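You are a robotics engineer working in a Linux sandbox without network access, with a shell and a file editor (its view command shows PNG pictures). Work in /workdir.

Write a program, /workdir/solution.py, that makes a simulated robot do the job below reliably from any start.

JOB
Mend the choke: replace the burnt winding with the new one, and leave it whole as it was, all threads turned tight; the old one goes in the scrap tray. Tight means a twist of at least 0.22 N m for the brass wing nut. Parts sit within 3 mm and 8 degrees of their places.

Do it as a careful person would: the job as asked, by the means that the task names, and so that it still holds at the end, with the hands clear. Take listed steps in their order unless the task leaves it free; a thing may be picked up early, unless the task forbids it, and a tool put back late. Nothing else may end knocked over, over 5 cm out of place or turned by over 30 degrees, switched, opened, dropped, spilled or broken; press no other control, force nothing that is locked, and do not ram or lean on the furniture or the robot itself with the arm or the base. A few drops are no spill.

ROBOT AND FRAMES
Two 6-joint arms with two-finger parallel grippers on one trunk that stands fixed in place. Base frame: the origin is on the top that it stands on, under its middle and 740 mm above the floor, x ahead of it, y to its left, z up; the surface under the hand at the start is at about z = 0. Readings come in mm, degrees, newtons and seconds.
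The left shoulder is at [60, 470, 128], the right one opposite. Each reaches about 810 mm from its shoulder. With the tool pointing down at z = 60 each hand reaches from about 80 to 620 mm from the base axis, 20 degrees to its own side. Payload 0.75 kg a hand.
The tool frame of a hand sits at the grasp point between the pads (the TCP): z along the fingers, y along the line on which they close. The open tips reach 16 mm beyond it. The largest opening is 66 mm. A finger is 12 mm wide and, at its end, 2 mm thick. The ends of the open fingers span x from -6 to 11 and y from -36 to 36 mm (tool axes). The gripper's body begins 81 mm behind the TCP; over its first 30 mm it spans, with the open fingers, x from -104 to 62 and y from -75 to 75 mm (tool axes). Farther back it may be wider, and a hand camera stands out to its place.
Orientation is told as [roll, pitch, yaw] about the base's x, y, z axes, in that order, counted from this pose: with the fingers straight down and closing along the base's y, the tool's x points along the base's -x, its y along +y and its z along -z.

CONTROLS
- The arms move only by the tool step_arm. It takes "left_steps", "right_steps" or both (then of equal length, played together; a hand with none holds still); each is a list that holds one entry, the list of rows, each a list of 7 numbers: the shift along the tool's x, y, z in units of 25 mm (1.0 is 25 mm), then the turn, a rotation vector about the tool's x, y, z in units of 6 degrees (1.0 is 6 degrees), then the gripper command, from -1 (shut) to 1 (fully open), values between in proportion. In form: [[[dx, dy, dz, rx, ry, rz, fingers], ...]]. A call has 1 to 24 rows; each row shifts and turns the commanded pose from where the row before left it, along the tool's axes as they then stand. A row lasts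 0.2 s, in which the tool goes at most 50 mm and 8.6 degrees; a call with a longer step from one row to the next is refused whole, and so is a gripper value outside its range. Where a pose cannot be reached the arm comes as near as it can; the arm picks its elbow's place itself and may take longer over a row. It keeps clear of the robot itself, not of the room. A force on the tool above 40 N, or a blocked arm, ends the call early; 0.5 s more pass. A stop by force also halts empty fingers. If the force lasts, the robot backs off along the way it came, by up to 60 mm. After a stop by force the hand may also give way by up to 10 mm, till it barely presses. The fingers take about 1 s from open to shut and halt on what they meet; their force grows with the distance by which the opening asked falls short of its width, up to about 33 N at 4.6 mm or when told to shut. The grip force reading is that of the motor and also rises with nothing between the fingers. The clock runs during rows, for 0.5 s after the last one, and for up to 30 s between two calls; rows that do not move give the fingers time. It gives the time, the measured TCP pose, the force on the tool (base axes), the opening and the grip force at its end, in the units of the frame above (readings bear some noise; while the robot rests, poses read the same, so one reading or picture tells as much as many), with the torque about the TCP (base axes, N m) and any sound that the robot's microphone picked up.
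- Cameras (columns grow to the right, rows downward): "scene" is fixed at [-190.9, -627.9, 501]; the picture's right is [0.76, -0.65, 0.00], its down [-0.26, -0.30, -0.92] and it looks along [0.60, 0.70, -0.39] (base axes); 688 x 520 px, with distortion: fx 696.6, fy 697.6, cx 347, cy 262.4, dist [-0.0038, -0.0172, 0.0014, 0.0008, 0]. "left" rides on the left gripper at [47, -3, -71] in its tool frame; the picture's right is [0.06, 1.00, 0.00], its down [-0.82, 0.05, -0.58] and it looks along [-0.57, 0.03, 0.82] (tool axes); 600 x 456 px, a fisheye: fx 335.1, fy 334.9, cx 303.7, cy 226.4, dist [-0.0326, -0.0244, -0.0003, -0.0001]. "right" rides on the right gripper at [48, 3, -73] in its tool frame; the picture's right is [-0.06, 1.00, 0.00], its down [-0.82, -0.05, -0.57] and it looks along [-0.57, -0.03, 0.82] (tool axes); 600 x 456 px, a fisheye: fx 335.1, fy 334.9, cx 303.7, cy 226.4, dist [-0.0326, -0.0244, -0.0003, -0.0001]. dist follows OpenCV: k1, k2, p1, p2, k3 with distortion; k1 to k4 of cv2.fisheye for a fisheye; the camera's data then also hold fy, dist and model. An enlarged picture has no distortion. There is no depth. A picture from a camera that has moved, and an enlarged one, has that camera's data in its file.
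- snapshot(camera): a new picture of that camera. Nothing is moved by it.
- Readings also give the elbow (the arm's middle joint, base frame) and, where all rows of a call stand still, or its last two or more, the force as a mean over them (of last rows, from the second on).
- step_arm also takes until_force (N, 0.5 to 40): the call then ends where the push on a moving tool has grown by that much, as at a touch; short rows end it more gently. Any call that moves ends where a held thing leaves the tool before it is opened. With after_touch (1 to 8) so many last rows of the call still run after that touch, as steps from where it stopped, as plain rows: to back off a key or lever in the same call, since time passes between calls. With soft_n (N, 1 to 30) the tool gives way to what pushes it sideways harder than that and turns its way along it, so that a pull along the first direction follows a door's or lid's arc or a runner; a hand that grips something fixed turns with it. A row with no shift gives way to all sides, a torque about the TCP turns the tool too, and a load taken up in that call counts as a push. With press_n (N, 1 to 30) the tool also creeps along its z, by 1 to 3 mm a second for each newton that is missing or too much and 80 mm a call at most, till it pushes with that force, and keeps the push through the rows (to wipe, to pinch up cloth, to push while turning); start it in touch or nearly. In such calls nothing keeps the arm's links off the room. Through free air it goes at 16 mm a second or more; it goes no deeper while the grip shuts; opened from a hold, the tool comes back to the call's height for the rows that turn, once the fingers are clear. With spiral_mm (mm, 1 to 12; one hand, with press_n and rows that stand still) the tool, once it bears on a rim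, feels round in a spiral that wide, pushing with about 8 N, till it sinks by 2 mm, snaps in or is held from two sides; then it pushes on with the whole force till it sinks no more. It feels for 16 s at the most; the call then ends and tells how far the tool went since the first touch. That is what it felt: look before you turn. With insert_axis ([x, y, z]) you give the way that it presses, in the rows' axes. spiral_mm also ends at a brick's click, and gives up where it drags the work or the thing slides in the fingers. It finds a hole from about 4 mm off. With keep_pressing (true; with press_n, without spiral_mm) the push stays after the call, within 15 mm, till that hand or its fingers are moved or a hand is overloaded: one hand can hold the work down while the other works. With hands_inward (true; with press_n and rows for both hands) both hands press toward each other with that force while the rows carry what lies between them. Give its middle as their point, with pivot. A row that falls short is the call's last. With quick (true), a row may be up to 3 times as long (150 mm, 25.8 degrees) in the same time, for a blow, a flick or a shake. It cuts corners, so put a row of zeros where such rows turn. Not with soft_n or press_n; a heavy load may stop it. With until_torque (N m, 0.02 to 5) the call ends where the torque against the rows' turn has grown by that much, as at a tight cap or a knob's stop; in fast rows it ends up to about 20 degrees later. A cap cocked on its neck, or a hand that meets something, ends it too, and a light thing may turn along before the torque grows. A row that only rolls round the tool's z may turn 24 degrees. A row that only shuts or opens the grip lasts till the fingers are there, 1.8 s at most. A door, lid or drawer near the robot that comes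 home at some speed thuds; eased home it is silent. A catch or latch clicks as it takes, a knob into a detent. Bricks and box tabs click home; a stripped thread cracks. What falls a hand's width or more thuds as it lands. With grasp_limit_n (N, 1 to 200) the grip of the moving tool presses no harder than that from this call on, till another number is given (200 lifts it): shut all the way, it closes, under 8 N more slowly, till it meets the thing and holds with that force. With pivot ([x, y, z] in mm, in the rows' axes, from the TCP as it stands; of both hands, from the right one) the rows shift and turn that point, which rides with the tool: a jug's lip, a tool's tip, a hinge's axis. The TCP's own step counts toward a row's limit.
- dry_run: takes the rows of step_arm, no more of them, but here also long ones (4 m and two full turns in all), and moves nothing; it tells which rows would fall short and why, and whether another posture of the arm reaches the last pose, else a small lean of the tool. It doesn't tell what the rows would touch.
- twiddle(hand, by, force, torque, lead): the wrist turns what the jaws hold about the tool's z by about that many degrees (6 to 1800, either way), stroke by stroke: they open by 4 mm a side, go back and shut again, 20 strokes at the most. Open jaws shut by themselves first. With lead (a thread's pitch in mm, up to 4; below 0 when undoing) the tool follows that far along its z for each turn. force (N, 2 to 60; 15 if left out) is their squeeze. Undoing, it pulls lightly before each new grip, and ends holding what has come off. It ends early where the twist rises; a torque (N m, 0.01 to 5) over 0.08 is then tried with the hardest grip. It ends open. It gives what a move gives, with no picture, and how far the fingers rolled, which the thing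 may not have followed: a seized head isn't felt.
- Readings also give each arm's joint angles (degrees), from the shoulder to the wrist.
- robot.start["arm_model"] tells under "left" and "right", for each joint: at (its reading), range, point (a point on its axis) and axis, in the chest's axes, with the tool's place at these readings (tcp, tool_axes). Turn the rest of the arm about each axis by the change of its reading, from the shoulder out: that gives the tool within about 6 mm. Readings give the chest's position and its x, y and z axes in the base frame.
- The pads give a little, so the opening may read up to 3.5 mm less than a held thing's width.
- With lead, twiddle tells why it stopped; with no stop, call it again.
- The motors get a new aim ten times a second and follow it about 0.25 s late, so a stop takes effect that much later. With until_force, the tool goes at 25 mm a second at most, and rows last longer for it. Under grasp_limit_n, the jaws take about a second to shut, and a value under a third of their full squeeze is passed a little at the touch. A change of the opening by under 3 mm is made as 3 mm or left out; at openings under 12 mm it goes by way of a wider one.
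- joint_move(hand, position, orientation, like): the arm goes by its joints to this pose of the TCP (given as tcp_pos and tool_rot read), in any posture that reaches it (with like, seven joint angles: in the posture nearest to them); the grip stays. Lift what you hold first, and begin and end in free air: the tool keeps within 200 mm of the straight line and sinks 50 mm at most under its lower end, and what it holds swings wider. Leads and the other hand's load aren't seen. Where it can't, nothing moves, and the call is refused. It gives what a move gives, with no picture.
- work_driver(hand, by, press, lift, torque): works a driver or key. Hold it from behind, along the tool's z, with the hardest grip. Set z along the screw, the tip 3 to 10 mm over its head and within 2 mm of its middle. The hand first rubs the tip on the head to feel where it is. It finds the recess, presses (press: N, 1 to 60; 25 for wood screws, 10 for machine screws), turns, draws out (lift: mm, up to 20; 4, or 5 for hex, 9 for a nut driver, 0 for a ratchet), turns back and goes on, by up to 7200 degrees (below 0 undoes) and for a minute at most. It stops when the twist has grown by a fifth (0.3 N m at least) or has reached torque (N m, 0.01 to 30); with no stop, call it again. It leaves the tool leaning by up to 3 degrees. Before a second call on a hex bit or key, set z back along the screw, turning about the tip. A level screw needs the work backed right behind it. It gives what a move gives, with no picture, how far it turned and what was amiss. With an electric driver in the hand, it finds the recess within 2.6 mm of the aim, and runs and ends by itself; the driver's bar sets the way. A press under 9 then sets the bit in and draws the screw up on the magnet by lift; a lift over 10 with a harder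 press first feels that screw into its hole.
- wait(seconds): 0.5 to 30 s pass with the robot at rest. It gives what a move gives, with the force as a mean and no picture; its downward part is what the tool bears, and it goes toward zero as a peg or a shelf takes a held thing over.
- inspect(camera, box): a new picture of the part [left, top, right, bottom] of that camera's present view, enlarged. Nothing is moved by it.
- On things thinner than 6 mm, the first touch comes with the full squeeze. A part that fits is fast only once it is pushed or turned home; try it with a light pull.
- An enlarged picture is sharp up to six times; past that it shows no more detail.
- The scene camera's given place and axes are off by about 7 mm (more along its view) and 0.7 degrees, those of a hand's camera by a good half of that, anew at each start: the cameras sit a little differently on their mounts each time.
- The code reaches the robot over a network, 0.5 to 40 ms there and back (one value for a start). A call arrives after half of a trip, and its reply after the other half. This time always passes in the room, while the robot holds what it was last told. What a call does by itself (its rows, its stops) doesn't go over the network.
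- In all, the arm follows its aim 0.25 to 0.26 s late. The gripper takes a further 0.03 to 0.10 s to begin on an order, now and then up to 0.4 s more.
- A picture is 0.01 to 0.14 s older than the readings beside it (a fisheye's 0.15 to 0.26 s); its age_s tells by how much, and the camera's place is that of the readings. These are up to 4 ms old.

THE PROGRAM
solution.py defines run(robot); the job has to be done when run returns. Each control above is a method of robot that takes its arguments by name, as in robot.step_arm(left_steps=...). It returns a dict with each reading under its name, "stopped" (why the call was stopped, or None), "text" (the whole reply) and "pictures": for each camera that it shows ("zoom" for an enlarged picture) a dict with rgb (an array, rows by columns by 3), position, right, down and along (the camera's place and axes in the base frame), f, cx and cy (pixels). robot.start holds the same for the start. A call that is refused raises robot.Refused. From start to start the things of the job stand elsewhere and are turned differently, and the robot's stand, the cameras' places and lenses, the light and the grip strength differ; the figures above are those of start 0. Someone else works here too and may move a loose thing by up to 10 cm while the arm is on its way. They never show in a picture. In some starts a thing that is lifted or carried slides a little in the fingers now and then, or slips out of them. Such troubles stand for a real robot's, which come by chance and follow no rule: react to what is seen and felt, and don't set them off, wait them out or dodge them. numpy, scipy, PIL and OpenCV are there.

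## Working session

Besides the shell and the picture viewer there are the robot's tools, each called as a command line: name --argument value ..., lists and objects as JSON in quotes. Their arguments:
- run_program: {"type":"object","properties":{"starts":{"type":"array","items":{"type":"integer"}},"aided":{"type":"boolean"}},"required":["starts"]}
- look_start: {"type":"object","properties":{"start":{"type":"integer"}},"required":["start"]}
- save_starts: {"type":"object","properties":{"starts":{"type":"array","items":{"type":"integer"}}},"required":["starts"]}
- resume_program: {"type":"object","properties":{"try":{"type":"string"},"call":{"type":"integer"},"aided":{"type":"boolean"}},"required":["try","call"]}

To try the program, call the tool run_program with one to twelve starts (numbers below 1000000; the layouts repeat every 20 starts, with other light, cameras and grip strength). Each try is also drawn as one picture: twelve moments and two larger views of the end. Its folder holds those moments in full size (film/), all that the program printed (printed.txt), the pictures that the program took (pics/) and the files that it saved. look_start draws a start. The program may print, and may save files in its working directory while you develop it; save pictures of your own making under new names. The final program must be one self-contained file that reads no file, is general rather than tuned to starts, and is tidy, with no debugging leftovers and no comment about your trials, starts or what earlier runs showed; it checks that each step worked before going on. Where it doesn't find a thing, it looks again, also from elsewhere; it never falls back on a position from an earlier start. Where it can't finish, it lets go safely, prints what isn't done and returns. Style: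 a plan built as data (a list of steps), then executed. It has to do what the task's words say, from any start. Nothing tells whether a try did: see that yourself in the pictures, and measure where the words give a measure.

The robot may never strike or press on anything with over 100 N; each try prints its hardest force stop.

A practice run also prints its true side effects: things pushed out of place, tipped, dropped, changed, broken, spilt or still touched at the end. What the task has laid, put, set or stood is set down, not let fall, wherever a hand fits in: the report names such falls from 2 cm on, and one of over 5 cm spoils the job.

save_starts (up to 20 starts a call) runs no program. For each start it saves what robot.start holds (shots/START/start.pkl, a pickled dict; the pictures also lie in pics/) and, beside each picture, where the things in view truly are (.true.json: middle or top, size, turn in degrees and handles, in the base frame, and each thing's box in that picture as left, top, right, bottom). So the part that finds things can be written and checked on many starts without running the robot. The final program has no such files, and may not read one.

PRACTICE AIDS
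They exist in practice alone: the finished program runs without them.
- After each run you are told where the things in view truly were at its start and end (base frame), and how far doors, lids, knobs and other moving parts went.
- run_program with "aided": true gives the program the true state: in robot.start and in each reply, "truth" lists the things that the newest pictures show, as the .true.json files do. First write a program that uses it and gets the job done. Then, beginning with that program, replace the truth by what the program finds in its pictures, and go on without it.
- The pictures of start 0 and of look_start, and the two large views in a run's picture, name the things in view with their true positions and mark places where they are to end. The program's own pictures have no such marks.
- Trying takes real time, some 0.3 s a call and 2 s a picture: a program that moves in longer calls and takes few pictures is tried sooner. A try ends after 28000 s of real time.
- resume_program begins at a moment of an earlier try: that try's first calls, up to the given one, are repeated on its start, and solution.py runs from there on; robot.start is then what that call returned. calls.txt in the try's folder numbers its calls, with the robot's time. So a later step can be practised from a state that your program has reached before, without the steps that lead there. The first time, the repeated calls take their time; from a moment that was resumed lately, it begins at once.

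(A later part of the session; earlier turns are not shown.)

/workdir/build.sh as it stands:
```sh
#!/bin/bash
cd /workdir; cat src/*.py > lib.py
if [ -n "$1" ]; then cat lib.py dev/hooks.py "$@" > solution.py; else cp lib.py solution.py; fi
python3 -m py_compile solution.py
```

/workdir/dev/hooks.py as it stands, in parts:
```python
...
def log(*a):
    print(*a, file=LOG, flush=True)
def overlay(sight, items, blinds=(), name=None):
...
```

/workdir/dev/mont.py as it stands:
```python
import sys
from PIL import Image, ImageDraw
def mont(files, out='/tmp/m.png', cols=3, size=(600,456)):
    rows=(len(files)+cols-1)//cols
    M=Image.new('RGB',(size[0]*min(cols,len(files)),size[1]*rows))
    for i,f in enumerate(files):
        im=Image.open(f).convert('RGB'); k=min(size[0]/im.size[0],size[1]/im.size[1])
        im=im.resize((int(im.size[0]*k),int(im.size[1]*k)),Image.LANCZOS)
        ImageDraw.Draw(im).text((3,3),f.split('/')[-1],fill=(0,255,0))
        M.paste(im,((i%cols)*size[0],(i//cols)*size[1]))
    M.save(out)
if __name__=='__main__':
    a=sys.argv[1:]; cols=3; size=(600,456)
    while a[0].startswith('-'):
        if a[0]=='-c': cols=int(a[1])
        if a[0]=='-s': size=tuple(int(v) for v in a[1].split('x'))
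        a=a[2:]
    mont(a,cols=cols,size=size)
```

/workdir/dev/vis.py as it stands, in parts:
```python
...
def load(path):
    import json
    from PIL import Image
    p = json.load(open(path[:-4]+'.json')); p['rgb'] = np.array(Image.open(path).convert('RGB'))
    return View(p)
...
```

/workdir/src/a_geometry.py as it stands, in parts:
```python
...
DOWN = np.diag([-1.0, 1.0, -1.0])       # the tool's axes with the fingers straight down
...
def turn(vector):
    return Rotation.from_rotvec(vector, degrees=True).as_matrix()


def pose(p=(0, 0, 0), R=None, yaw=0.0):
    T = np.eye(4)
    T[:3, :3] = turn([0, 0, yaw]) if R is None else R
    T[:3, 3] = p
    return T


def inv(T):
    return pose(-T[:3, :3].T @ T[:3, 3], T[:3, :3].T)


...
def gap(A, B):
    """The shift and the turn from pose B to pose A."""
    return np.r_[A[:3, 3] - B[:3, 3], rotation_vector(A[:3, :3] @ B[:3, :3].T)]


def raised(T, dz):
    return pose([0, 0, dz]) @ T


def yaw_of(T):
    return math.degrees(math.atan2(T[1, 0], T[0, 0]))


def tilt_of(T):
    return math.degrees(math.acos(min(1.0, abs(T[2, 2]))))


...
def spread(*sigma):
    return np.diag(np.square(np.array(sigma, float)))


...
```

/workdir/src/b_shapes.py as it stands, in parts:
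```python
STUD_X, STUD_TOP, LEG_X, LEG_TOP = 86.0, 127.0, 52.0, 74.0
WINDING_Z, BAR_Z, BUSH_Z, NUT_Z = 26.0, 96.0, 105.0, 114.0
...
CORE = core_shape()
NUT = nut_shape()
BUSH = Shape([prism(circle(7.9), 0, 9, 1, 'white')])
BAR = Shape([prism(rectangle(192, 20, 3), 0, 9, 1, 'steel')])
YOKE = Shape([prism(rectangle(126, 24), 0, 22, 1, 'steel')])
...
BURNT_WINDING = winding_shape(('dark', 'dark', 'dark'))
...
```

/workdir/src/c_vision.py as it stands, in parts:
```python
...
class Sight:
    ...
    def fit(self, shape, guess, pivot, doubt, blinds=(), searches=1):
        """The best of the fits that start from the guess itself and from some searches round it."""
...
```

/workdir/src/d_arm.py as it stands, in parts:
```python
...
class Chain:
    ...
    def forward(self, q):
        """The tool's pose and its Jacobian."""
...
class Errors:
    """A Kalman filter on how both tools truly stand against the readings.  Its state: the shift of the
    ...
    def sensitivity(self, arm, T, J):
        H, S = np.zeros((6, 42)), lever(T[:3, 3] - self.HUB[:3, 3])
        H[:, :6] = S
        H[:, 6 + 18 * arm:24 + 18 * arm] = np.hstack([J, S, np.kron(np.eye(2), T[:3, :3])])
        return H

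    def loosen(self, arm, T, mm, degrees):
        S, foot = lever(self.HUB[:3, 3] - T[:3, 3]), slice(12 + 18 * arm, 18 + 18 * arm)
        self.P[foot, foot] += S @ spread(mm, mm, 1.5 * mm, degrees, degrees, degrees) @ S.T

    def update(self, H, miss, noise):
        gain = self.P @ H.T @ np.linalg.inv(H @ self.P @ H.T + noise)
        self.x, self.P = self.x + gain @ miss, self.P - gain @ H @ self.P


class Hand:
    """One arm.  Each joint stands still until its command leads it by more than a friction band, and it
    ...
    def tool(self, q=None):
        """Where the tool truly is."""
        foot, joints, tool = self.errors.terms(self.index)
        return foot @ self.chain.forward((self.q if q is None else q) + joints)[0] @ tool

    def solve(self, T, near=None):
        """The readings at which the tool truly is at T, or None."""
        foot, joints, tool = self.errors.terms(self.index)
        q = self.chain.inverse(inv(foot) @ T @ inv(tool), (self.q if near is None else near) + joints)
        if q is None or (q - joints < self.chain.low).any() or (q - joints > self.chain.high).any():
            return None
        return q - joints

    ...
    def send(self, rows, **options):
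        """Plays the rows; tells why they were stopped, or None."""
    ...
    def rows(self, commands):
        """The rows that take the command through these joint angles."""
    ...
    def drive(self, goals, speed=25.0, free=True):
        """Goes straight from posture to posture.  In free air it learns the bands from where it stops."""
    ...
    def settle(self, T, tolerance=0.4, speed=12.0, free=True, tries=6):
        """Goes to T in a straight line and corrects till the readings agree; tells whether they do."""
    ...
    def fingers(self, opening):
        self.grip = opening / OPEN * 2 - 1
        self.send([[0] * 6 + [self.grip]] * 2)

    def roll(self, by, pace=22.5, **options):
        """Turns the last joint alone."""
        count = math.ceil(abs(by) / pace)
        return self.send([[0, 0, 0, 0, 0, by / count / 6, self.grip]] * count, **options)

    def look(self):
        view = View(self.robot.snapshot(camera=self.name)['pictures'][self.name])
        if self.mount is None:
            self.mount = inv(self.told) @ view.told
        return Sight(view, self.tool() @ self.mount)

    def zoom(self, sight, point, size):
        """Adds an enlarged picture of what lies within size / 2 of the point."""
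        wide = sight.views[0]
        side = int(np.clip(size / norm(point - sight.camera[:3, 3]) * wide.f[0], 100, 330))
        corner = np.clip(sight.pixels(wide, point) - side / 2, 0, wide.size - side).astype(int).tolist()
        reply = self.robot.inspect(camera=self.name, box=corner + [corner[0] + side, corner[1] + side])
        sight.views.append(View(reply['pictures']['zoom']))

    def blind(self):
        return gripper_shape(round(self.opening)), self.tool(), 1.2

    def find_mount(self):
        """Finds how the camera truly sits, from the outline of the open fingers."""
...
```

```bash
cd /workdir && cat runs/006_start3/log.txt; ls runs/006_start3; python3 dev/mont.py -c 2 -s 900x450 runs/006_start3/o[0-4].png
```

```text
   drive r t=4 mv [ -71.3 -204.5  -16.5] miss [-1.23 -0.7   1.62  0.44 -0.3  -0.07] dq [-0.12 -0.58  0.16  0.19 -0.08 -0.04] bias [ 0.06  0.28 -0.08 -0.09  0.05  0.02] band [0.12 1.03 0.36 0.15 0.19 0.14] F [-2.5, -1.1, -2.3] 
mount 0.9647502009103793 [ 46.83  -1.15 -73.28]
   drive l t=7 mv [  70.8   -1.1 -100.7] miss [-0.   -0.6  -2.93  0.41  0.29  0.02] dq [ 0.06  0.46 -0.11 -0.03  0.14  0.08] bias [-0.03 -0.22  0.05  0.02 -0.07 -0.04] band [0.12 1.03 0.37 0.16 0.19 0.14] F [-1.3, 1.7, -2.6] 
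locate 0.78 212 [ 3.43 -1.25  1.17  1.73 -2.19 -1.39] rest [-0.06  0.06 -0.18  0.01 -0.01  0.01]
   drive l t=10 mv [ 17.3 -67.6  -7.6] miss [ 0.92 -0.65 -2.2   0.05  0.21 -0.13] dq [-0.1   0.39 -0.23  0.14  0.01 -0.21] bias [ 0.01 -0.39  0.15 -0.04 -0.07  0.05] band [0.13 1.03 0.36 0.16 0.19 0.14] F [7.1, -9.9, 4.8] 
locate 0.78 199 [-1.29  0.21 -1.99  0.13 -0.27  0.32] rest [-0.03 -0.09  0.02  0.06 -0.08  0.15]
   drive l t=13 mv [18.6 95.  -3.1] miss [-0.87 -0.79 -0.21 -0.2   0.08  0.08] dq [ 0.06 -0.08  0.16  0.2  -0.18  0.12] bias [-0.02 -0.35  0.07 -0.14  0.01 -0.01] band [0.13 1.02 0.36 0.16 0.19 0.13] F [2.3, -1.7, -0.2] 
locate 0.75 195 [-0.82 -0.69 -1.4  -0.04 -0.16 -0.15] rest [-0.28 -0.04 -0.15 -0.02 -0.12 -0.09]
   drive l t=16 mv [  1.5   1.4 -22.5] miss [-0.09  0.4   0.19  0.18 -0.04 -0.21] dq [ 0.04 -0.   -0.04 -0.16  0.14 -0.13] bias [-0.05 -0.35  0.1  -0.03 -0.08  0.08] band [0.13 1.02 0.36 0.14 0.19 0.12] F [0.2, 0.4, -0.8] 
   drive l t=17 mv [ 0.1 -0.4 -0.2] miss [-0.05  0.5   0.11 -0.05  0.22  0.11] dq [-0.13  0.   -0.02  0.19  0.14 -0.04] bias [ 0.05 -0.35  0.11 -0.16 -0.22  0.1 ] band [0.12 1.02 0.36 0.09 0.2  0.13] F [0.2, 0.4, -0.7] 
   drive l t=18 mv [ 0.1 -0.5 -0.1] miss [ 0.48 -0.42  0.04 -0.2  -0.05  0.07] dq [-0.05  0.   -0.    0.11 -0.17 -0.01] bias [ 0.08 -0.35  0.11 -0.21 -0.13  0.11] band [0.14 1.02 0.36 0.13 0.2  0.13] F [4.3, -4.5, 2.6] 
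   drive l t=20 mv [-0.5  0.4 -0. ] miss [-0.62  0.17  0.02  0.35 -0.12  0.11] dq [ 0.19 -0.01 -0.   -0.33  0.15  0.35] bias [ 0.01 -0.35  0.11 -0.09 -0.2   0.11] band [0.11 1.02 0.36 0.07 0.14 0.13] F [4.0, -3.2, 1.8] 
   drive l t=21 mv [ 0.6 -0.2 -0. ] miss [ 0.19 -0.46 -0.28 -0.11 -0.14  0.07] dq [ 0.03 -0.03  0.09 -0.01 -0.25  0.09] bias [ 0.   -0.35  0.11 -0.09 -0.12  0.07] band [0.12 1.02 0.36 0.07 0.1  0.16] F [2.8, -5.1, 1.3] 
   drive l t=22 mv [-0.2  0.5  0.3] miss [-0.3   0.02 -0.08  0.01 -0.01  0.06] dq [ 0.03 -0.05  0.09 -0.01 -0.05  0.09] bias [ 0.   -0.35  0.05 -0.09 -0.1   0.03] band [0.12 1.02 0.41 0.07 0.11 0.18] F [2.7, -2.1, 1.0] 
locate 0.7 386 [ 0.24 -0.39 -0.19 -0.06  0.03 -0.13] rest [ 0.01 -0.02 -0.04 -0.02  0.   -0.08]
nut 0.67 [-86.06   0.27 115.91] -90.1 0.8 in tool [-0.34  0.44 25.87 -0.28  0.72  0.14] 65.9
   drive l t=25 mv [0.3 0.4 2. ] miss [-0.29 -0.2  -0.24 -0.12 -0.25  0.1 ] dq [ 0.08 -0.19  0.33 -0.08 -0.41  0.17] bias [-0.03 -0.23 -0.08 -0.09  0.03 -0.03] band [0.13 0.98 0.47 0.07 0.16 0.2 ] F [3.7, -2.8, 1.2] 
   drive l t=28 mv [  0.4   0.4 -27.7] miss [ 0.44  0.17 -0.1   0.21  0.12 -0.17] dq [-0.02  0.2  -0.28 -0.08  0.32 -0.16] bias [-0.03 -0.29 -0.01 -0.07 -0.04  0.01] band [0.13 0.95 0.49 0.08 0.17 0.2 ] F [-1.5, 0.6, -1.4] 
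   drive l t=29 mv [-0.4 -0.2  0.1] miss [ 0.25  0.48 -0.7   0.13  0.    0.28] dq [-0.03  0.05  0.06 -0.09 -0.04  0.27] bias [-0.03 -0.31 -0.05  0.   -0.02 -0.16] band [0.13 0.96 0.48 0.08 0.16 0.16] F [4.6, -4.0, 1.5] 
   drive l t=30 mv [-0.3 -0.5  0.7] miss [-0.15  0.02  0.2  -0.07  0.06 -0.23] dq [-0.03 -0.03  0.01  0.09  0.03 -0.28] bias [-0.03 -0.3  -0.05 -0.04 -0.03 -0.03] band [0.13 0.96 0.48 0.08 0.16 0.11] F [-2.2, 2.0, -3.5] 
locate 0.75 416 [-0.74  0.06 -1.23 -0.05 -0.2   0.14] rest [-0.1   0.01  0.   -0.02 -0.11  0.09]
nut 0.71 [-85.95  -0.3  114.2 ] -90.0 0.6 in tool [-0.22 -0.16  0.66 -0.28  0.57 -0.34] 46.1
shut 32.6 33.0
locate 0.75 435 [-0.08  0.05 -0.09 -0.02 -0.09  0.12] rest [-0.03 -0.    0.04 -0.01 -0.05  0.06]
nut 0.7 [-85.98  -0.08 113.62] -89.9 0.6 in tool [-0.42  0.08  1.34 -0.34  0.64 -0.33] 32.6
roll None 43.11312786654466 [-0.27 -0.17  0.26] 32.6
roll None 40.110804936701946 [-0.09  0.08  0.25] 32.6
roll None 37.104400925540524 [-0.03  0.18  0.25] 32.6
roll None 34.503068218831714 [0.05 0.21 0.24] 32.6
roll None 31.498976117013967 [0.02 0.18 0.3 ] 32.6
roll None 28.70525604515829 [0.01 0.23 0.32] 32.6
locate 0.68 489 [-0.61 -0.07  0.94  0.06 -0.15  0.75] rest [-0.13 -0.01  0.21  0.02 -0.07  0.4 ]
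nut 0.69 [-86.1   -0.47 114.27] -105.7 0.5 in tool [-0.45  0.11  1.33 -0.29  0.55 -0.45] 32.6
roll None 29.90179894875674 [-0.03  0.13 -0.27] 32.6
roll None 34.005545422048456 [ 0.08  0.28 -0.25] 32.6
roll None 38.18590853381405 [ 0.18  0.23 -0.21] 32.6
roll None 42.291092174731276 [ 0.17  0.3  -0.2 ] 32.6
roll None 46.39251739804759 [ 0.21  0.25 -0.2 ] 32.6
roll None 50.50386255657972 [ 0.2   0.23 -0.15] 32.6
locate 0.71 406 [ 0.25 -0.   -0.38 -0.01  0.07 -1.23] rest [ 0.11  0.09 -0.2  -0.   -0.   -0.68]
nut 0.72 [-85.86  -0.4  114.17] -84.7 0.6 in tool [-0.37  0.08  1.25 -0.19  0.76 -0.27] 32.6
calls.txt
film
film.png
log.txt
o0.png
o1.png
o2.png
o3.png
o4.png
pics
printed.txt
solution.py
```

View /tmp/m.png

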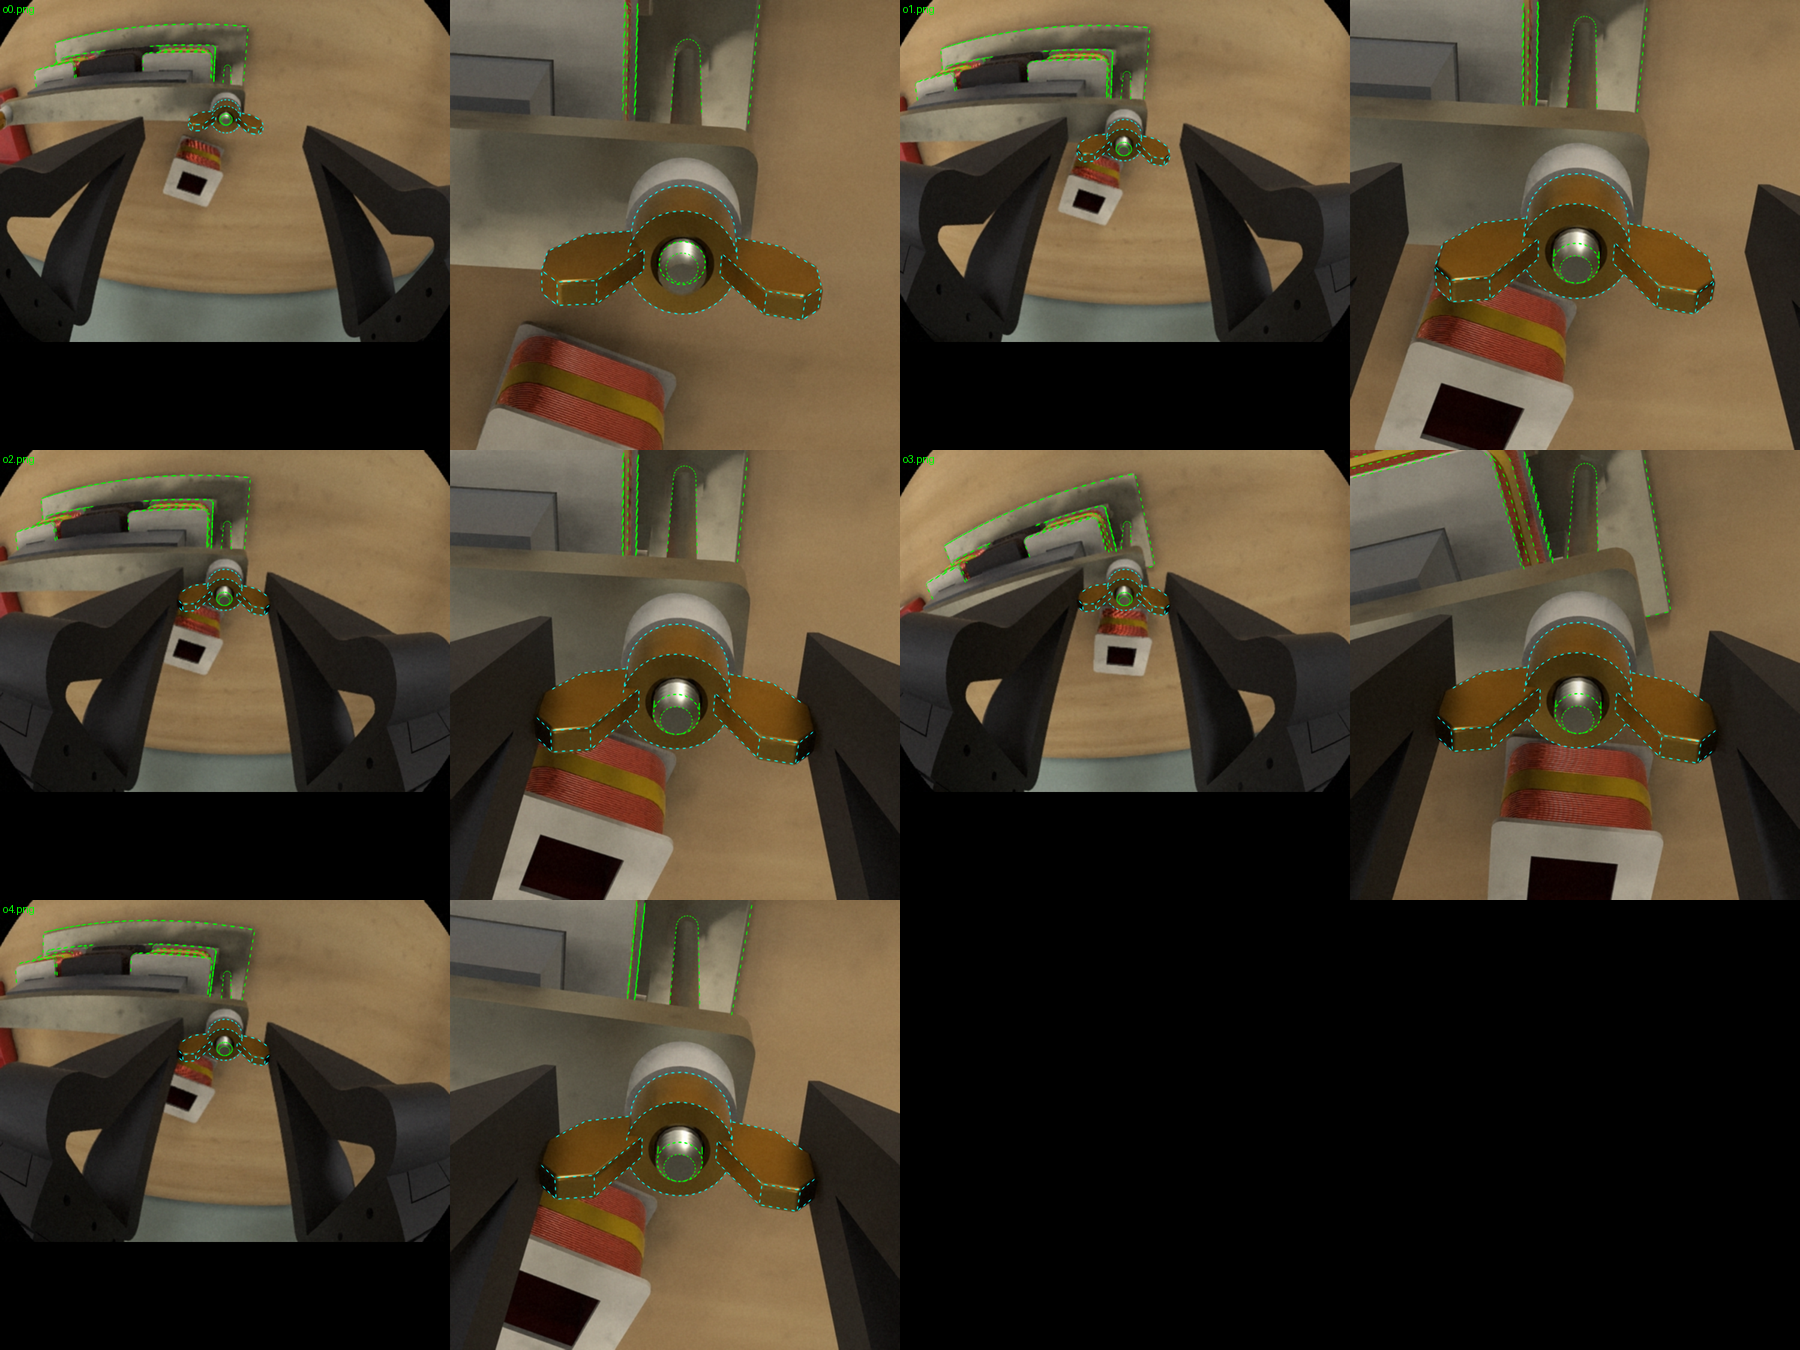

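```bash
cd /workdir && python3 - <<'E'
import pickle
s=pickle.load(open('shots/3/start.pkl','rb'))
print(s['arm_model']['left']['range'], s['arm_model']['right']['range'])
print(s.keys())
E
cat > dev/t2.py <<'E'
def run(robot):
    C=np.array([t for t in robot.start['truth'] if t['name']=='choke core'][0]['centre'])*[1,1,0]
    W=pose(C,yaw=-90)
    E=Errors(); L=Hand(robot,'left',E); R=Hand(robot,'right',E)
    R.drive([R.solve(pose([260,-330,240],DOWN))])
    h=L
    log('mount',h.find_mount(),h.mount[:3,3])
    fixed=[(BAR,W@pose([0,0,BAR_Z]),0),(YOKE,W@pose([0,0,LEG_TOP]),0),(BURNT_WINDING,W@pose([0,0,26]),0)]+[(s,W@pose([x,0,z]),0) for x in(-86,86) for s,z in((BUSH,BUSH_Z),(NUT,NUT_Z))]
    def locate(sight,n=1):
        T=h.tool(); E.loosen(h.index,T,.3,.06); H=E.sensitivity(h.index,T,h.chain.forward(h.q)[1])
        f=sight.fit(CORE,W,pose(T[:3,3]),H@E.P@H.T+spread(.5,.5,.5,.2,.2,.2),fixed+[h.blind()],n)
        true=W@inv(f.T)@T
        E.update(H,gap(true,T),np.linalg.inv(f.information+np.eye(6)*1e-4)+spread(.1,.1,.1,.08,.08,.08))
        sight.camera=h.tool()@h.mount
        log('locate',round(f.score,2),round(f.amount),gap(true,T),'rest',gap(true,h.tool()))
    for p,yaw in (([-40,60,200],0),([-20,-10,190],-40),([0,86,185],0)):
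        h.drive([h.solve(pose(C+p,turn([0,0,yaw])@DOWN))]); locate(h.look(),3)
    nut=W@pose([-86,0,NUT_Z]); del fixed[4]
    G=pose([0,0,19],turn([0,0,90])@DOWN)
    def see(nut,name):
        s=h.look(); h.zoom(s,nut[:3,3]+[0,0,5],55); locate(s)
        f=s.fit(NUT,nut,pose(nut[:3,3]),spread(.5,.5,1.5,1,1,6),fixed+[h.blind(),(CORE,W,0)])
        log('nut',round(f.score,2),(inv(W)@f.T)[:3,3],round(yaw_of(f.T),1),round(tilt_of(f.T),1),'in tool',gap(inv(h.tool())@f.T,inv(G)),h.opening, [t['centre'] for t in h.reply.get('truth',[]) if 'nut' in t['name']])
        overlay(s,[(CORE,W),(NUT,f.T)],[h.blind()]+fixed,name); return f.T
    h.settle(raised(nut@G,28)); nut=see(nut,'o0.png')
    h.fingers(46)
    G0=pose(nut[:3,3],yaw=yaw_of(nut))@G
    h.settle(raised(G0,28)); h.settle(G0); nut=see(nut,'o1.png')
    h.settle(pose(nut[:3,3],yaw=yaw_of(nut))@G)
    h.fingers(0)
    for i in range(8):
        r=h.roll(-10); log('roll',r,h.q[5],h.torque,h.opening)
    h.fingers(46); h.roll(180)
    for k in range(14):
        nut=see(h.tool()@inv(G),'p%02d.png'%k)
        a=(yaw_of(nut)-yaw_of(h.tool()@inv(G))+90)%180-90
        h.roll(-a)
        h.fingers(0); log('shut',h.opening)
        r=h.roll(-180); log('roll',r,h.q[5],h.torque,h.opening,h.reply['left_force'],h.tool()[:3,3],h.reply['text'][-200:] if r else '')
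        z=h.tool()[2,3]
        for dz in (6,-6):
            r=h.send([[0,0,-dz/25/2,0,0,0,-1]]*2+[[0]*6+[-1]]*2); log(' pull',r,h.tool()[2,3]-z,h.reply['left_force'])
            if dz>0 and h.tool()[2,3]-z>2.5: log('free?'); see(h.tool()@inv(G),'f%02d.png'%k)
        h.fingers(46); h.roll(180)
E
./build.sh dev/t2.py
```

```text
[[-175.0, 175.0], [-104.0, 70.0], [0.0, 0.0], [2.0, 178.0], [-175.0, 175.0], [-105.0, 126.0], [-175.0, 175.0]] [[-175.0, 175.0], [-104.0, 70.0], [0.0, 0.0], [2.0, 178.0], [-175.0, 175.0], [-105.0, 126.0], [-175.0, 175.0]]
dict_keys(['stopped', 'text', 't', 'left_tcp_pos', 'left_tool_rot', 'left_force', 'left_wrist_torque', 'left_gripper_width', 'left_grasp_force', 'left_joint angles', 'left_elbow', 'right_tcp_pos', 'right_tool_rot', 'right_force', 'right_wrist_torque', 'right_gripper_width', 'right_grasp_force', 'right_joint angles', 'right_elbow', 'chest position', 'chest axes', 'pictures', 'arm_model'])
```

run_program --starts '[3]' --aided true

```text
start 3: the program ran to its end; ended at 188 s after 160 calls; force stops 0; side effects: none; picture: runs/007_start3/film.png
truly, at the start (base frame, mm): winding middle [370.0, 122.0, 49.0], turned -90.0 degrees; winding middle [472.0, 128.0, 23.0], turned 161.0 degrees; winding middle [370.0, 18.0, 49.0], turned -90.0 degrees; laminated iron yoke middle [370.0, 70.0, 85.0], turned -90.0 degrees; clamp bar middle [370.0, 70.0, 101.0], turned -90.0 degrees; white insulating bush middle [370.0, 156.0, 109.0], turned -90.0 degrees; white insulating bush middle [370.0, -16.0, 109.0], turned -90.0 degrees; brass wing nut middle [370.0, 156.0, 124.0], turned -90.0 degrees; brass wing nut middle [370.0, -16.0, 124.0], turned -90.0 degrees; burnt winding middle [370.0, 70.0,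 49.0], turned -90.0 degrees; scrap tray top [430.0, -200.0, 4.0], turned -90.0 degrees; scrap tray middle [430.0, -200.0, 16.0], turned -90.0 degrees; choke core middle [370.0, 70.0, 64.0], turned -90.0 degrees
truly, at the end (base frame, mm): winding middle [370.0, 123.0, 49.0], turned -90.0 degrees; winding middle [472.0, 128.0, 23.0], turned 161.0 degrees; winding middle [370.0, 19.0, 49.0], turned -90.0 degrees; laminated iron yoke middle [370.0, 71.0, 85.0], turned -90.0 degrees; clamp bar middle [370.0, 71.0, 101.0], turned -90.0 degrees; white insulating bush middle [370.0, 156.0, 110.0], turned -90.0 degrees; white insulating bush middle [370.0, -15.0, 109.0], turned -90.0 degrees; brass wing nut middle [370.0, 157.0, 130.0], turned 6.0 degrees; brass wing nut middle [370.0, -15.0, 124.0], turned -90.0 degrees; burnt winding middle [370.0, 71.0, 49.0], turned -90.0 degrees; scrap tray top [430.0, -200.0, 4.0], turned -90.0 degrees; choke core middle [370.0, 71.0, 64.0], turned -90.0 degrees; scrap tray middle [430.0, -200.0, 16.0], turned -90.0 degrees
```

```bash
cd /workdir && grep -v '   drive' runs/007_start3/log.txt | cut -c1-220; python3 dev/mont.py -c 2 -s 900x450 runs/007_start3/p{00,05,10,13}.png
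```

```text
mount 0.9647502009103793 [ 46.83  -1.15 -73.28]
locate 0.78 212 [ 3.43 -1.75  0.66  1.84 -2.15 -1.35] rest [-0.07  0.05 -0.19  0.01 -0.01  0.01]
locate 0.79 200 [-1.23  0.68 -1.46  0.15 -0.24  0.17] rest [-0.07  0.03  0.06  0.04 -0.08  0.08]
locate 0.76 197 [-0.84 -0.22 -1.28 -0.13 -0.23 -0.1 ] rest [-0.25  0.06 -0.2  -0.07 -0.14 -0.06]
locate 0.67 417 [-0.54 -0.14 -2.52 -0.03  0.35  0.13] rest [ 0.05  0.01 -0.31  0.02  0.15  0.1 ]
nut 0.68 [-85.93  -0.11 113.73] -90.1 0.8 in tool [-0.3   0.24 26.04 -0.25  0.66  0.19] 65.9 [[370.0, 156.0, 124.0], [370.0, -16.0, 124.0]]
locate 0.72 446 [ 0.18  0.05  0.41 -0.07 -0.31  0.05] rest [-0.09 -0.02  0.19 -0.03 -0.18 -0.  ]
nut 0.71 [-86.04  -0.14 113.63] -89.6 0.9 in tool [ 0.4   0.32 -0.53 -0.63  0.89 -0.35] 46.1 [[370.0, 156.0, 124.0], [370.0, -16.0, 124.0]]
roll None 55.026913817193964 [ 0.11  0.13 -0.14] 32.6
roll None 65.09659133194543 [ 0.16  0.2  -0.09] 32.6
roll None 75.29543781425555 [ 0.14  0.3  -0.1 ] 32.6
roll None 85.42765803172176 [ 0.22  0.27 -0.03] 32.6
roll None 95.08088179994405 [ 0.17  0.28 -0.04] 32.6
roll None 105.28155276479232 [ 0.33  0.53 -0.06] 32.6
roll None 115.37743884555964 [ 0.11  0.3  -0.07] 32.6
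roll None 125.3054902803281 [ 0.11  0.14 -0.03] 32.6
locate 0.36 586 [-0.18  0.07  1.67  0.09 -0.21  2.24] rest [0.09 0.   0.2  0.02 0.02 1.09]
nut 0.67 [-87.24   0.07 115.43] 166.6 1.1 in tool [ 0.43  0.2  -0.08  0.46  0.66  5.55] 45.8 [[370.0, 156.0, 124.0], [370.0, -16.0, 124.0]]
shut 32.6
roll None 119.31321501941936 [ 0.33  0.44 -0.07] 32.6 [2.8, -2.5, 0.4] [369.96 156.   134.93] 
 pull None -0.01701246876811524 [-6.2, 6.1, -15.6]
 pull None -0.01701246876811524 [4.1, -4.6, 3.5]
locate 0.59 574 [ 0.83 -0.45 -0.6  -0.01  0.19  2.55] rest [ 0.16 -0.06 -0.03  0.01  0.11  1.24]
nut 0.67 [-86.84   0.   115.47] 168.1 0.9 in tool [ 0.95 -0.47  0.22  0.01  0.6  -0.27] 45.8 [[369.0, 156.0, 125.0], [370.0, -16.0, 124.0]]
shut 32.6
roll None 119.89369159652661 [ 0.11  0.04 -0.08] 32.6 [2.4, -2.1, 3.4] [369.95 156.52 134.72] 
 pull None 0.1509325299354316 [-2.4, 2.9, -13.5]
 pull None 0.051083131396865156 [4.3, -3.7, 4.2]
locate 0.62 563 [0.22 0.07 0.19 0.04 0.09 0.46] rest [0.04 0.03 0.02 0.02 0.05 0.23]
nut 0.68 [-86.78   0.09 116.01] 169.3 1.0 in tool [ 0.3  -0.15 -0.05  0.11  0.65 -0.72] 45.8 [[369.0, 156.0, 125.0], [370.0, -16.0, 124.0]]
shut 32.6
roll None 120.38934610787115 [ 0.21  0.22 -0.06] 32.6 [1.6, -0.4, 1.9] [370.02 156.05 135.19] 
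 pull None 0.19629314197266012 [-5.6, 4.0, -17.5]
 pull None 0.10728791523652603 [0.0, -1.4, 0.3]
locate 0.63 527 [ 0.9  -0.39 -0.04  0.04  0.13 -2.77] rest [ 0.02 -0.04  0.07  0.01  0.04 -1.4 ]
nut 0.7 [-86.66   0.08 116.25] 171.0 1.0 in tool [ 0.78 -1.4   0.05  0.12  0.81 -3.82] 45.8 [[368.0, 157.0, 126.0], [370.0, -15.0, 124.0]]
shut 32.6
roll None 123.8772300920529 [-0.01 -0.12 -0.07] 32.6 [-2.7, 3.3, 4.2] [370.61 156.67 135.69] 
 pull None 0.11131460496633849 [-3.6, 3.6, -11.2]
 pull None -0.03361446271526347 [3.0, -2.5, 5.8]
locate 0.41 581 [-0.1   0.89  1.19  0.02 -0.11  1.96] rest [ 0.06  0.19  0.16  0.   -0.03  1.01]
nut 0.65 [-87.26   0.24 117.89] 167.6 0.2 in tool [ 0.67 -1.85 -0.14  0.31 -0.03  4.88] 45.8 [[369.0, 157.0, 126.0], [370.0, -15.0, 124.0]]
shut 32.6
roll None 119.08770057789573 [-0.05 -0.07 -0.07] 32.6 [-3.4, 3.3, 3.0] [371.19 157.79 137.07] 
 pull None 0.08148188180359739 [-6.1, 6.0, -12.3]
 pull None -0.006587545316932619 [0.3, 1.2, 1.9]
locate 0.61 572 [-1.01 -0.75 -0.76 -0.04  0.07  1.39] rest [-0.07 -0.01 -0.08 -0.02  0.05  0.69]
nut 0.67 [-86.8    0.29 117.57] 172.4 1.1 in tool [ 0.85 -1.35 -0.45  0.22  0.99 -4.04] 45.4 [[369.0, 157.0, 127.0], [370.0, -15.0, 124.0]]
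shut 32.6
roll None 123.19955294726259 [-0.02  0.01 -0.02] 32.6 [-1.7, 2.0, 3.6] [370.16 156.57 136.31] 
 pull None 0.09523083111412234 [-5.9, 5.5, -12.7]
 pull None 0.0028226290686461653 [0.8, -0.3, 2.6]
locate 0.64 562 [-0.04 -0.   -0.22  0.03  0.04 -2.06] rest [-0.07 -0.05  0.03  0.01 -0.   -1.04]
nut 0.68 [-86.72   0.2  117.89] 174.0 1.0 in tool [ 0.61 -0.79 -0.65  0.25  0.79 -2.93] 45.8 [[369.0, 157.0, 127.0], [370.0, -15.0, 124.0]]
shut 32.6
roll None 126.22550797231986 [ 0.   -0.01 -0.04] 32.6 [-0.3, 2.0, 3.7] [370.39 156.43 136.18] 
 pull None 0.05953565714392539 [-2.6, 3.7, -12.3]
 pull None -0.02679147231461343 [-0.1, 1.2, 1.0]
locate 0.63 582 [-0.23  0.09  0.15  0.03 -0.05 -0.54] rest [-0.04  0.    0.01  0.01 -0.03 -0.27]
nut 0.68 [-86.8    0.1  118.65] 173.3 0.9 in tool [ 0.85 -0.29 -1.16  0.51  0.72  0.39] 45.8 [[370.0, 157.0, 128.0], [370.0, -15.0, 124.0]]
shut 32.6
roll None 125.82407232961592 [-0.03  0.05 -0.08] 32.6 [0.2, 1.3, 4.7] [370.21 156.58 136.54] 
 pull None 0.15726441553877635 [-2.9, 3.4, -10.8]
 pull None 0.06871376488595615 [1.8, -1.0, 3.6]
locate 0.61 569 [-0.47  0.48 -0.04  0.13  0.07  2.2 ] rest [ 0.03  0.11 -0.    0.07  0.06  1.1 ]
nut 0.67 [-86.63   0.04 119.12] 171.2 1.0 in tool [ 0.73  0.12 -1.41  0.36  0.84  3.36] 45.8 [[370.0, 157.0, 128.0], [370.0, -15.0, 124.0]]
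shut 32.6
roll None 122.40731130909197 [-0.07 -0.03 -0.05] 32.6 [-0.8, 1.1, 2.3] [369.66 157.23 136.69] 
 pull None 0.244481158274084 [-3.9, 4.3, -14.9]
 pull None 0.03590595333221813 [4.2, -2.1, 6.2]
locate 0.61 585 [ 0.81 -0.37 -0.07 -0.04  0.    0.34] rest [ 0.09 -0.03 -0.01 -0.02  0.01  0.17]
nut 0.67 [-86.79  -0.01 119.57] 171.8 1.0 in tool [ 0.57 -0.09 -1.92  0.3   0.75 -0.01] 45.8 [[369.0, 157.0, 129.0], [370.0, -15.0, 124.0]]
shut 32.6
roll None 123.03516035938361 [-0.09  0.07 -0.06] 32.6 [-4.7, 4.9, -1.2] [369.99 156.28 136.96] 
 pull None 0.08996516904645091 [-6.0, 5.8, -12.8]
 pull None 0.001283821672814156 [-0.6, 2.3, 1.2]
locate 0.63 580 [-0.17 -0.56  0.16 -0.25  0.06  0.49] rest [ 0.01 -0.05  0.   -0.12  0.04  0.25]
nut 0.67 [-86.94   0.1  120.17] 171.5 1.1 in tool [ 1.34 -1.23 -2.52  0.54  0.92  0.45] 45.8 [[369.0, 157.0, 129.0], [370.0, -15.0, 124.0]]
shut 32.6
roll None 122.48294467068196 [ 0.17  0.48 -0.04] 32.6 [3.9, -2.3, 7.5] [370.19 155.98 136.93] 
 pull None 0.19832885434610148 [-6.1, 6.0, -14.3]
 pull None 0.1410909686375703 [0.3, 0.9, 1.1]
locate 0.59 564 [ 0.07  0.26 -0.2  -0.01 -0.03  0.26] rest [ 0.02  0.04 -0.01 -0.   -0.01  0.13]
nut 0.64 [-86.69   0.11 120.37] 172.4 1.1 in tool [ 0.84 -0.86 -2.43  0.34  0.9  -0.99] 45.8 [[369.0, 157.0, 130.0], [370.0, -15.0, 124.0]]
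shut 32.6
roll None 123.09290708859824 [-0.1  -0.18 -0.02] 31.4 [-1.8, 3.2, 0.4] [370.47 156.21 136.31] 
 pull None 1.456084656764176 [-5.3, 2.6, -4.3]
 pull None 1.428019999354376 [4.8, -2.9, 4.4]
locate 0.46 542 [-0.36  0.53  0.21  0.14  0.16 -1.85] rest [-0.1   0.01  0.07  0.07  0.05 -0.99]
nut 0.69 [-86.61   0.43 120.76] 172.9 0.9 in tool [ 0.83 -0.33 -2.7   0.35  0.82 -1.39] 46.4 [[370.0, 156.0, 130.0], [370.0, -15.0, 124.0]]
shut 31.0
roll None 125.11172941453574 [-0.02  0.01 -0.01] 31.0 [-1.4, 2.4, 0.5] [369.88 157.06 136.06] 
 pull None 2.108293211077438 [-4.9, 5.0, -4.0]
 pull None 2.1520959490182463 [2.0, -1.2, 4.4]
locate 0.63 571 [-0.15 -0.35  0.2  -0.02 -0.12 -1.37] rest [-0.06 -0.05  0.02 -0.01 -0.07 -0.68]
nut 0.68 [-86.96   0.37 120.68] 177.0 1.0 in tool [ 1.24 -0.33 -3.32  0.27  0.96 -4.87] 46.1 [[370.0, 157.0, 130.0], [370.0, -15.0, 124.0]]
shut 31.0
roll None 129.59705999094857 [-0.13 -0.22 -0.01] 31.0 [-3.4, 4.2, -0.3] [370.25 156.28 136.28] 
 pull None 2.5823268536872206 [-5.7, 4.3, -4.6]
free?
locate 0.63 186 [ 0.02 -0.33  0.13  0.47 -0.62 -1.51] rest [-0.   -0.06  0.09  0.1  -0.17 -0.94]
nut 0.75 [-85.15  -0.52 124.24] -2.8 0.9 in tool [ 0.93  0.12 -4.34 -0.48  1.19 -1.15] 31.0 [[369.0, 156.0, 134.0], [370.0, -15.0, 124.0]]
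 pull None 3.108003038887091 [1.7, -0.7, 4.2]
```

View /tmp/m.png

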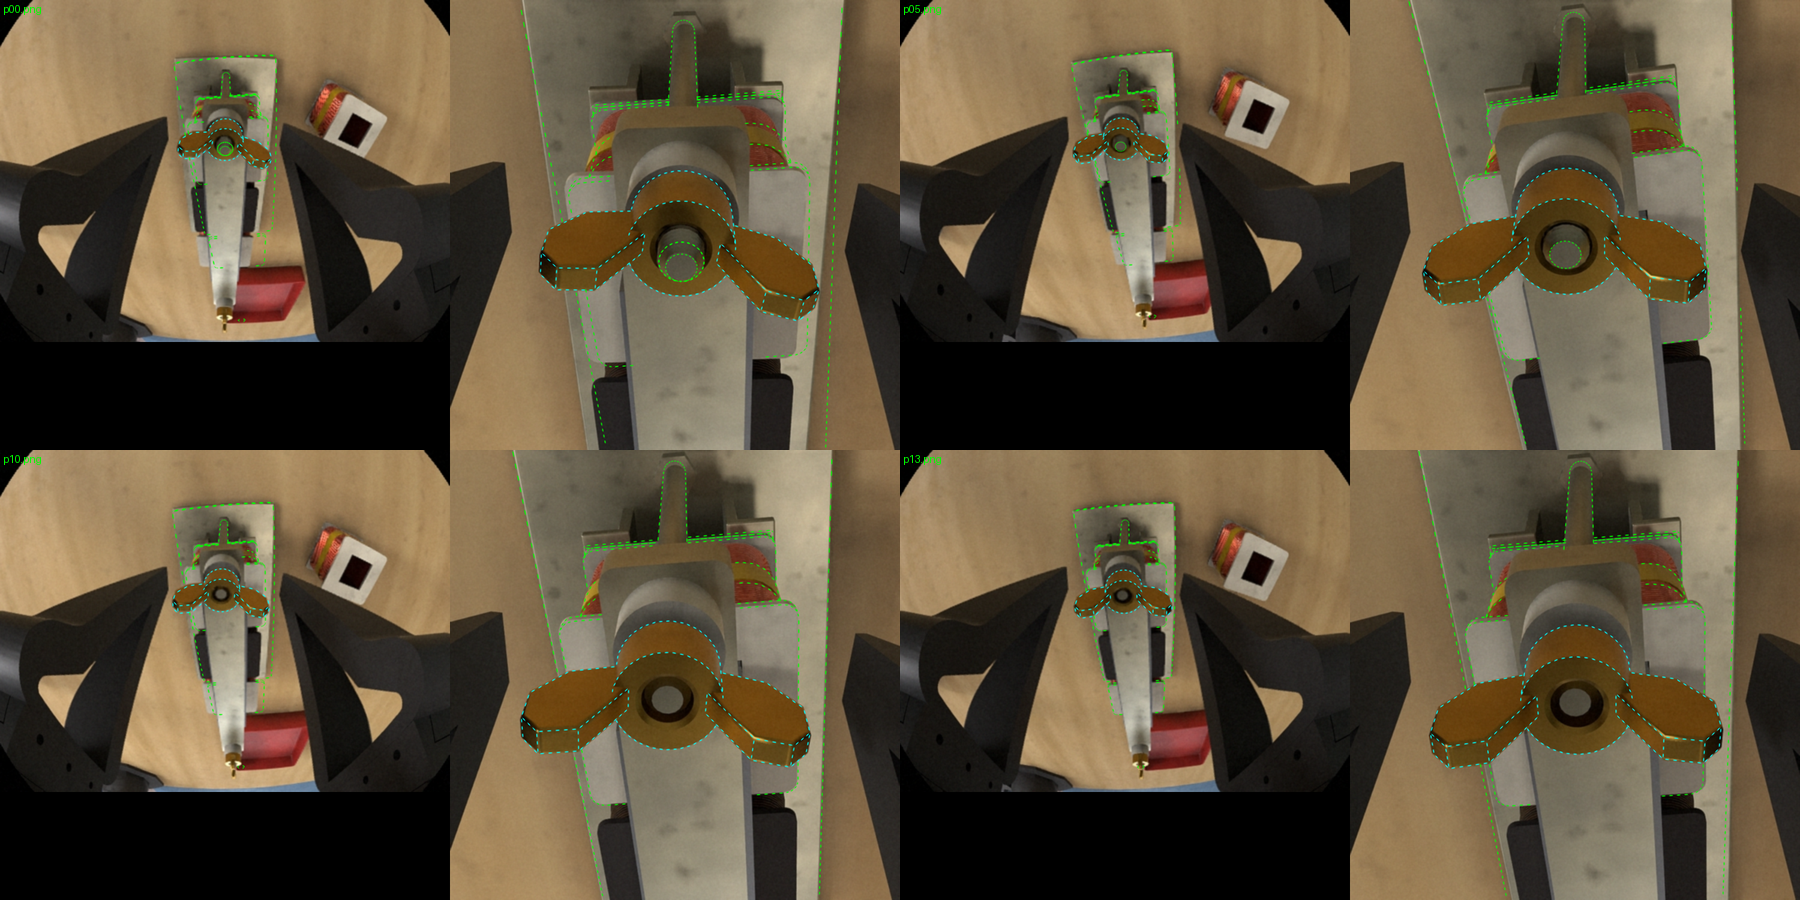

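```bash
cd /workdir
python3 dev/mont.py -c 5 -s 344x260 $(for i in $(seq 0 19); do echo shots/$i/pics/000_scene.png; done); ls shots/0/pics
```

```text
000_left.json
000_left.png
000_left.true.json
000_right.json
000_right.png
000_right.true.json
000_scene.json
000_scene.png
000_scene.true.json
```

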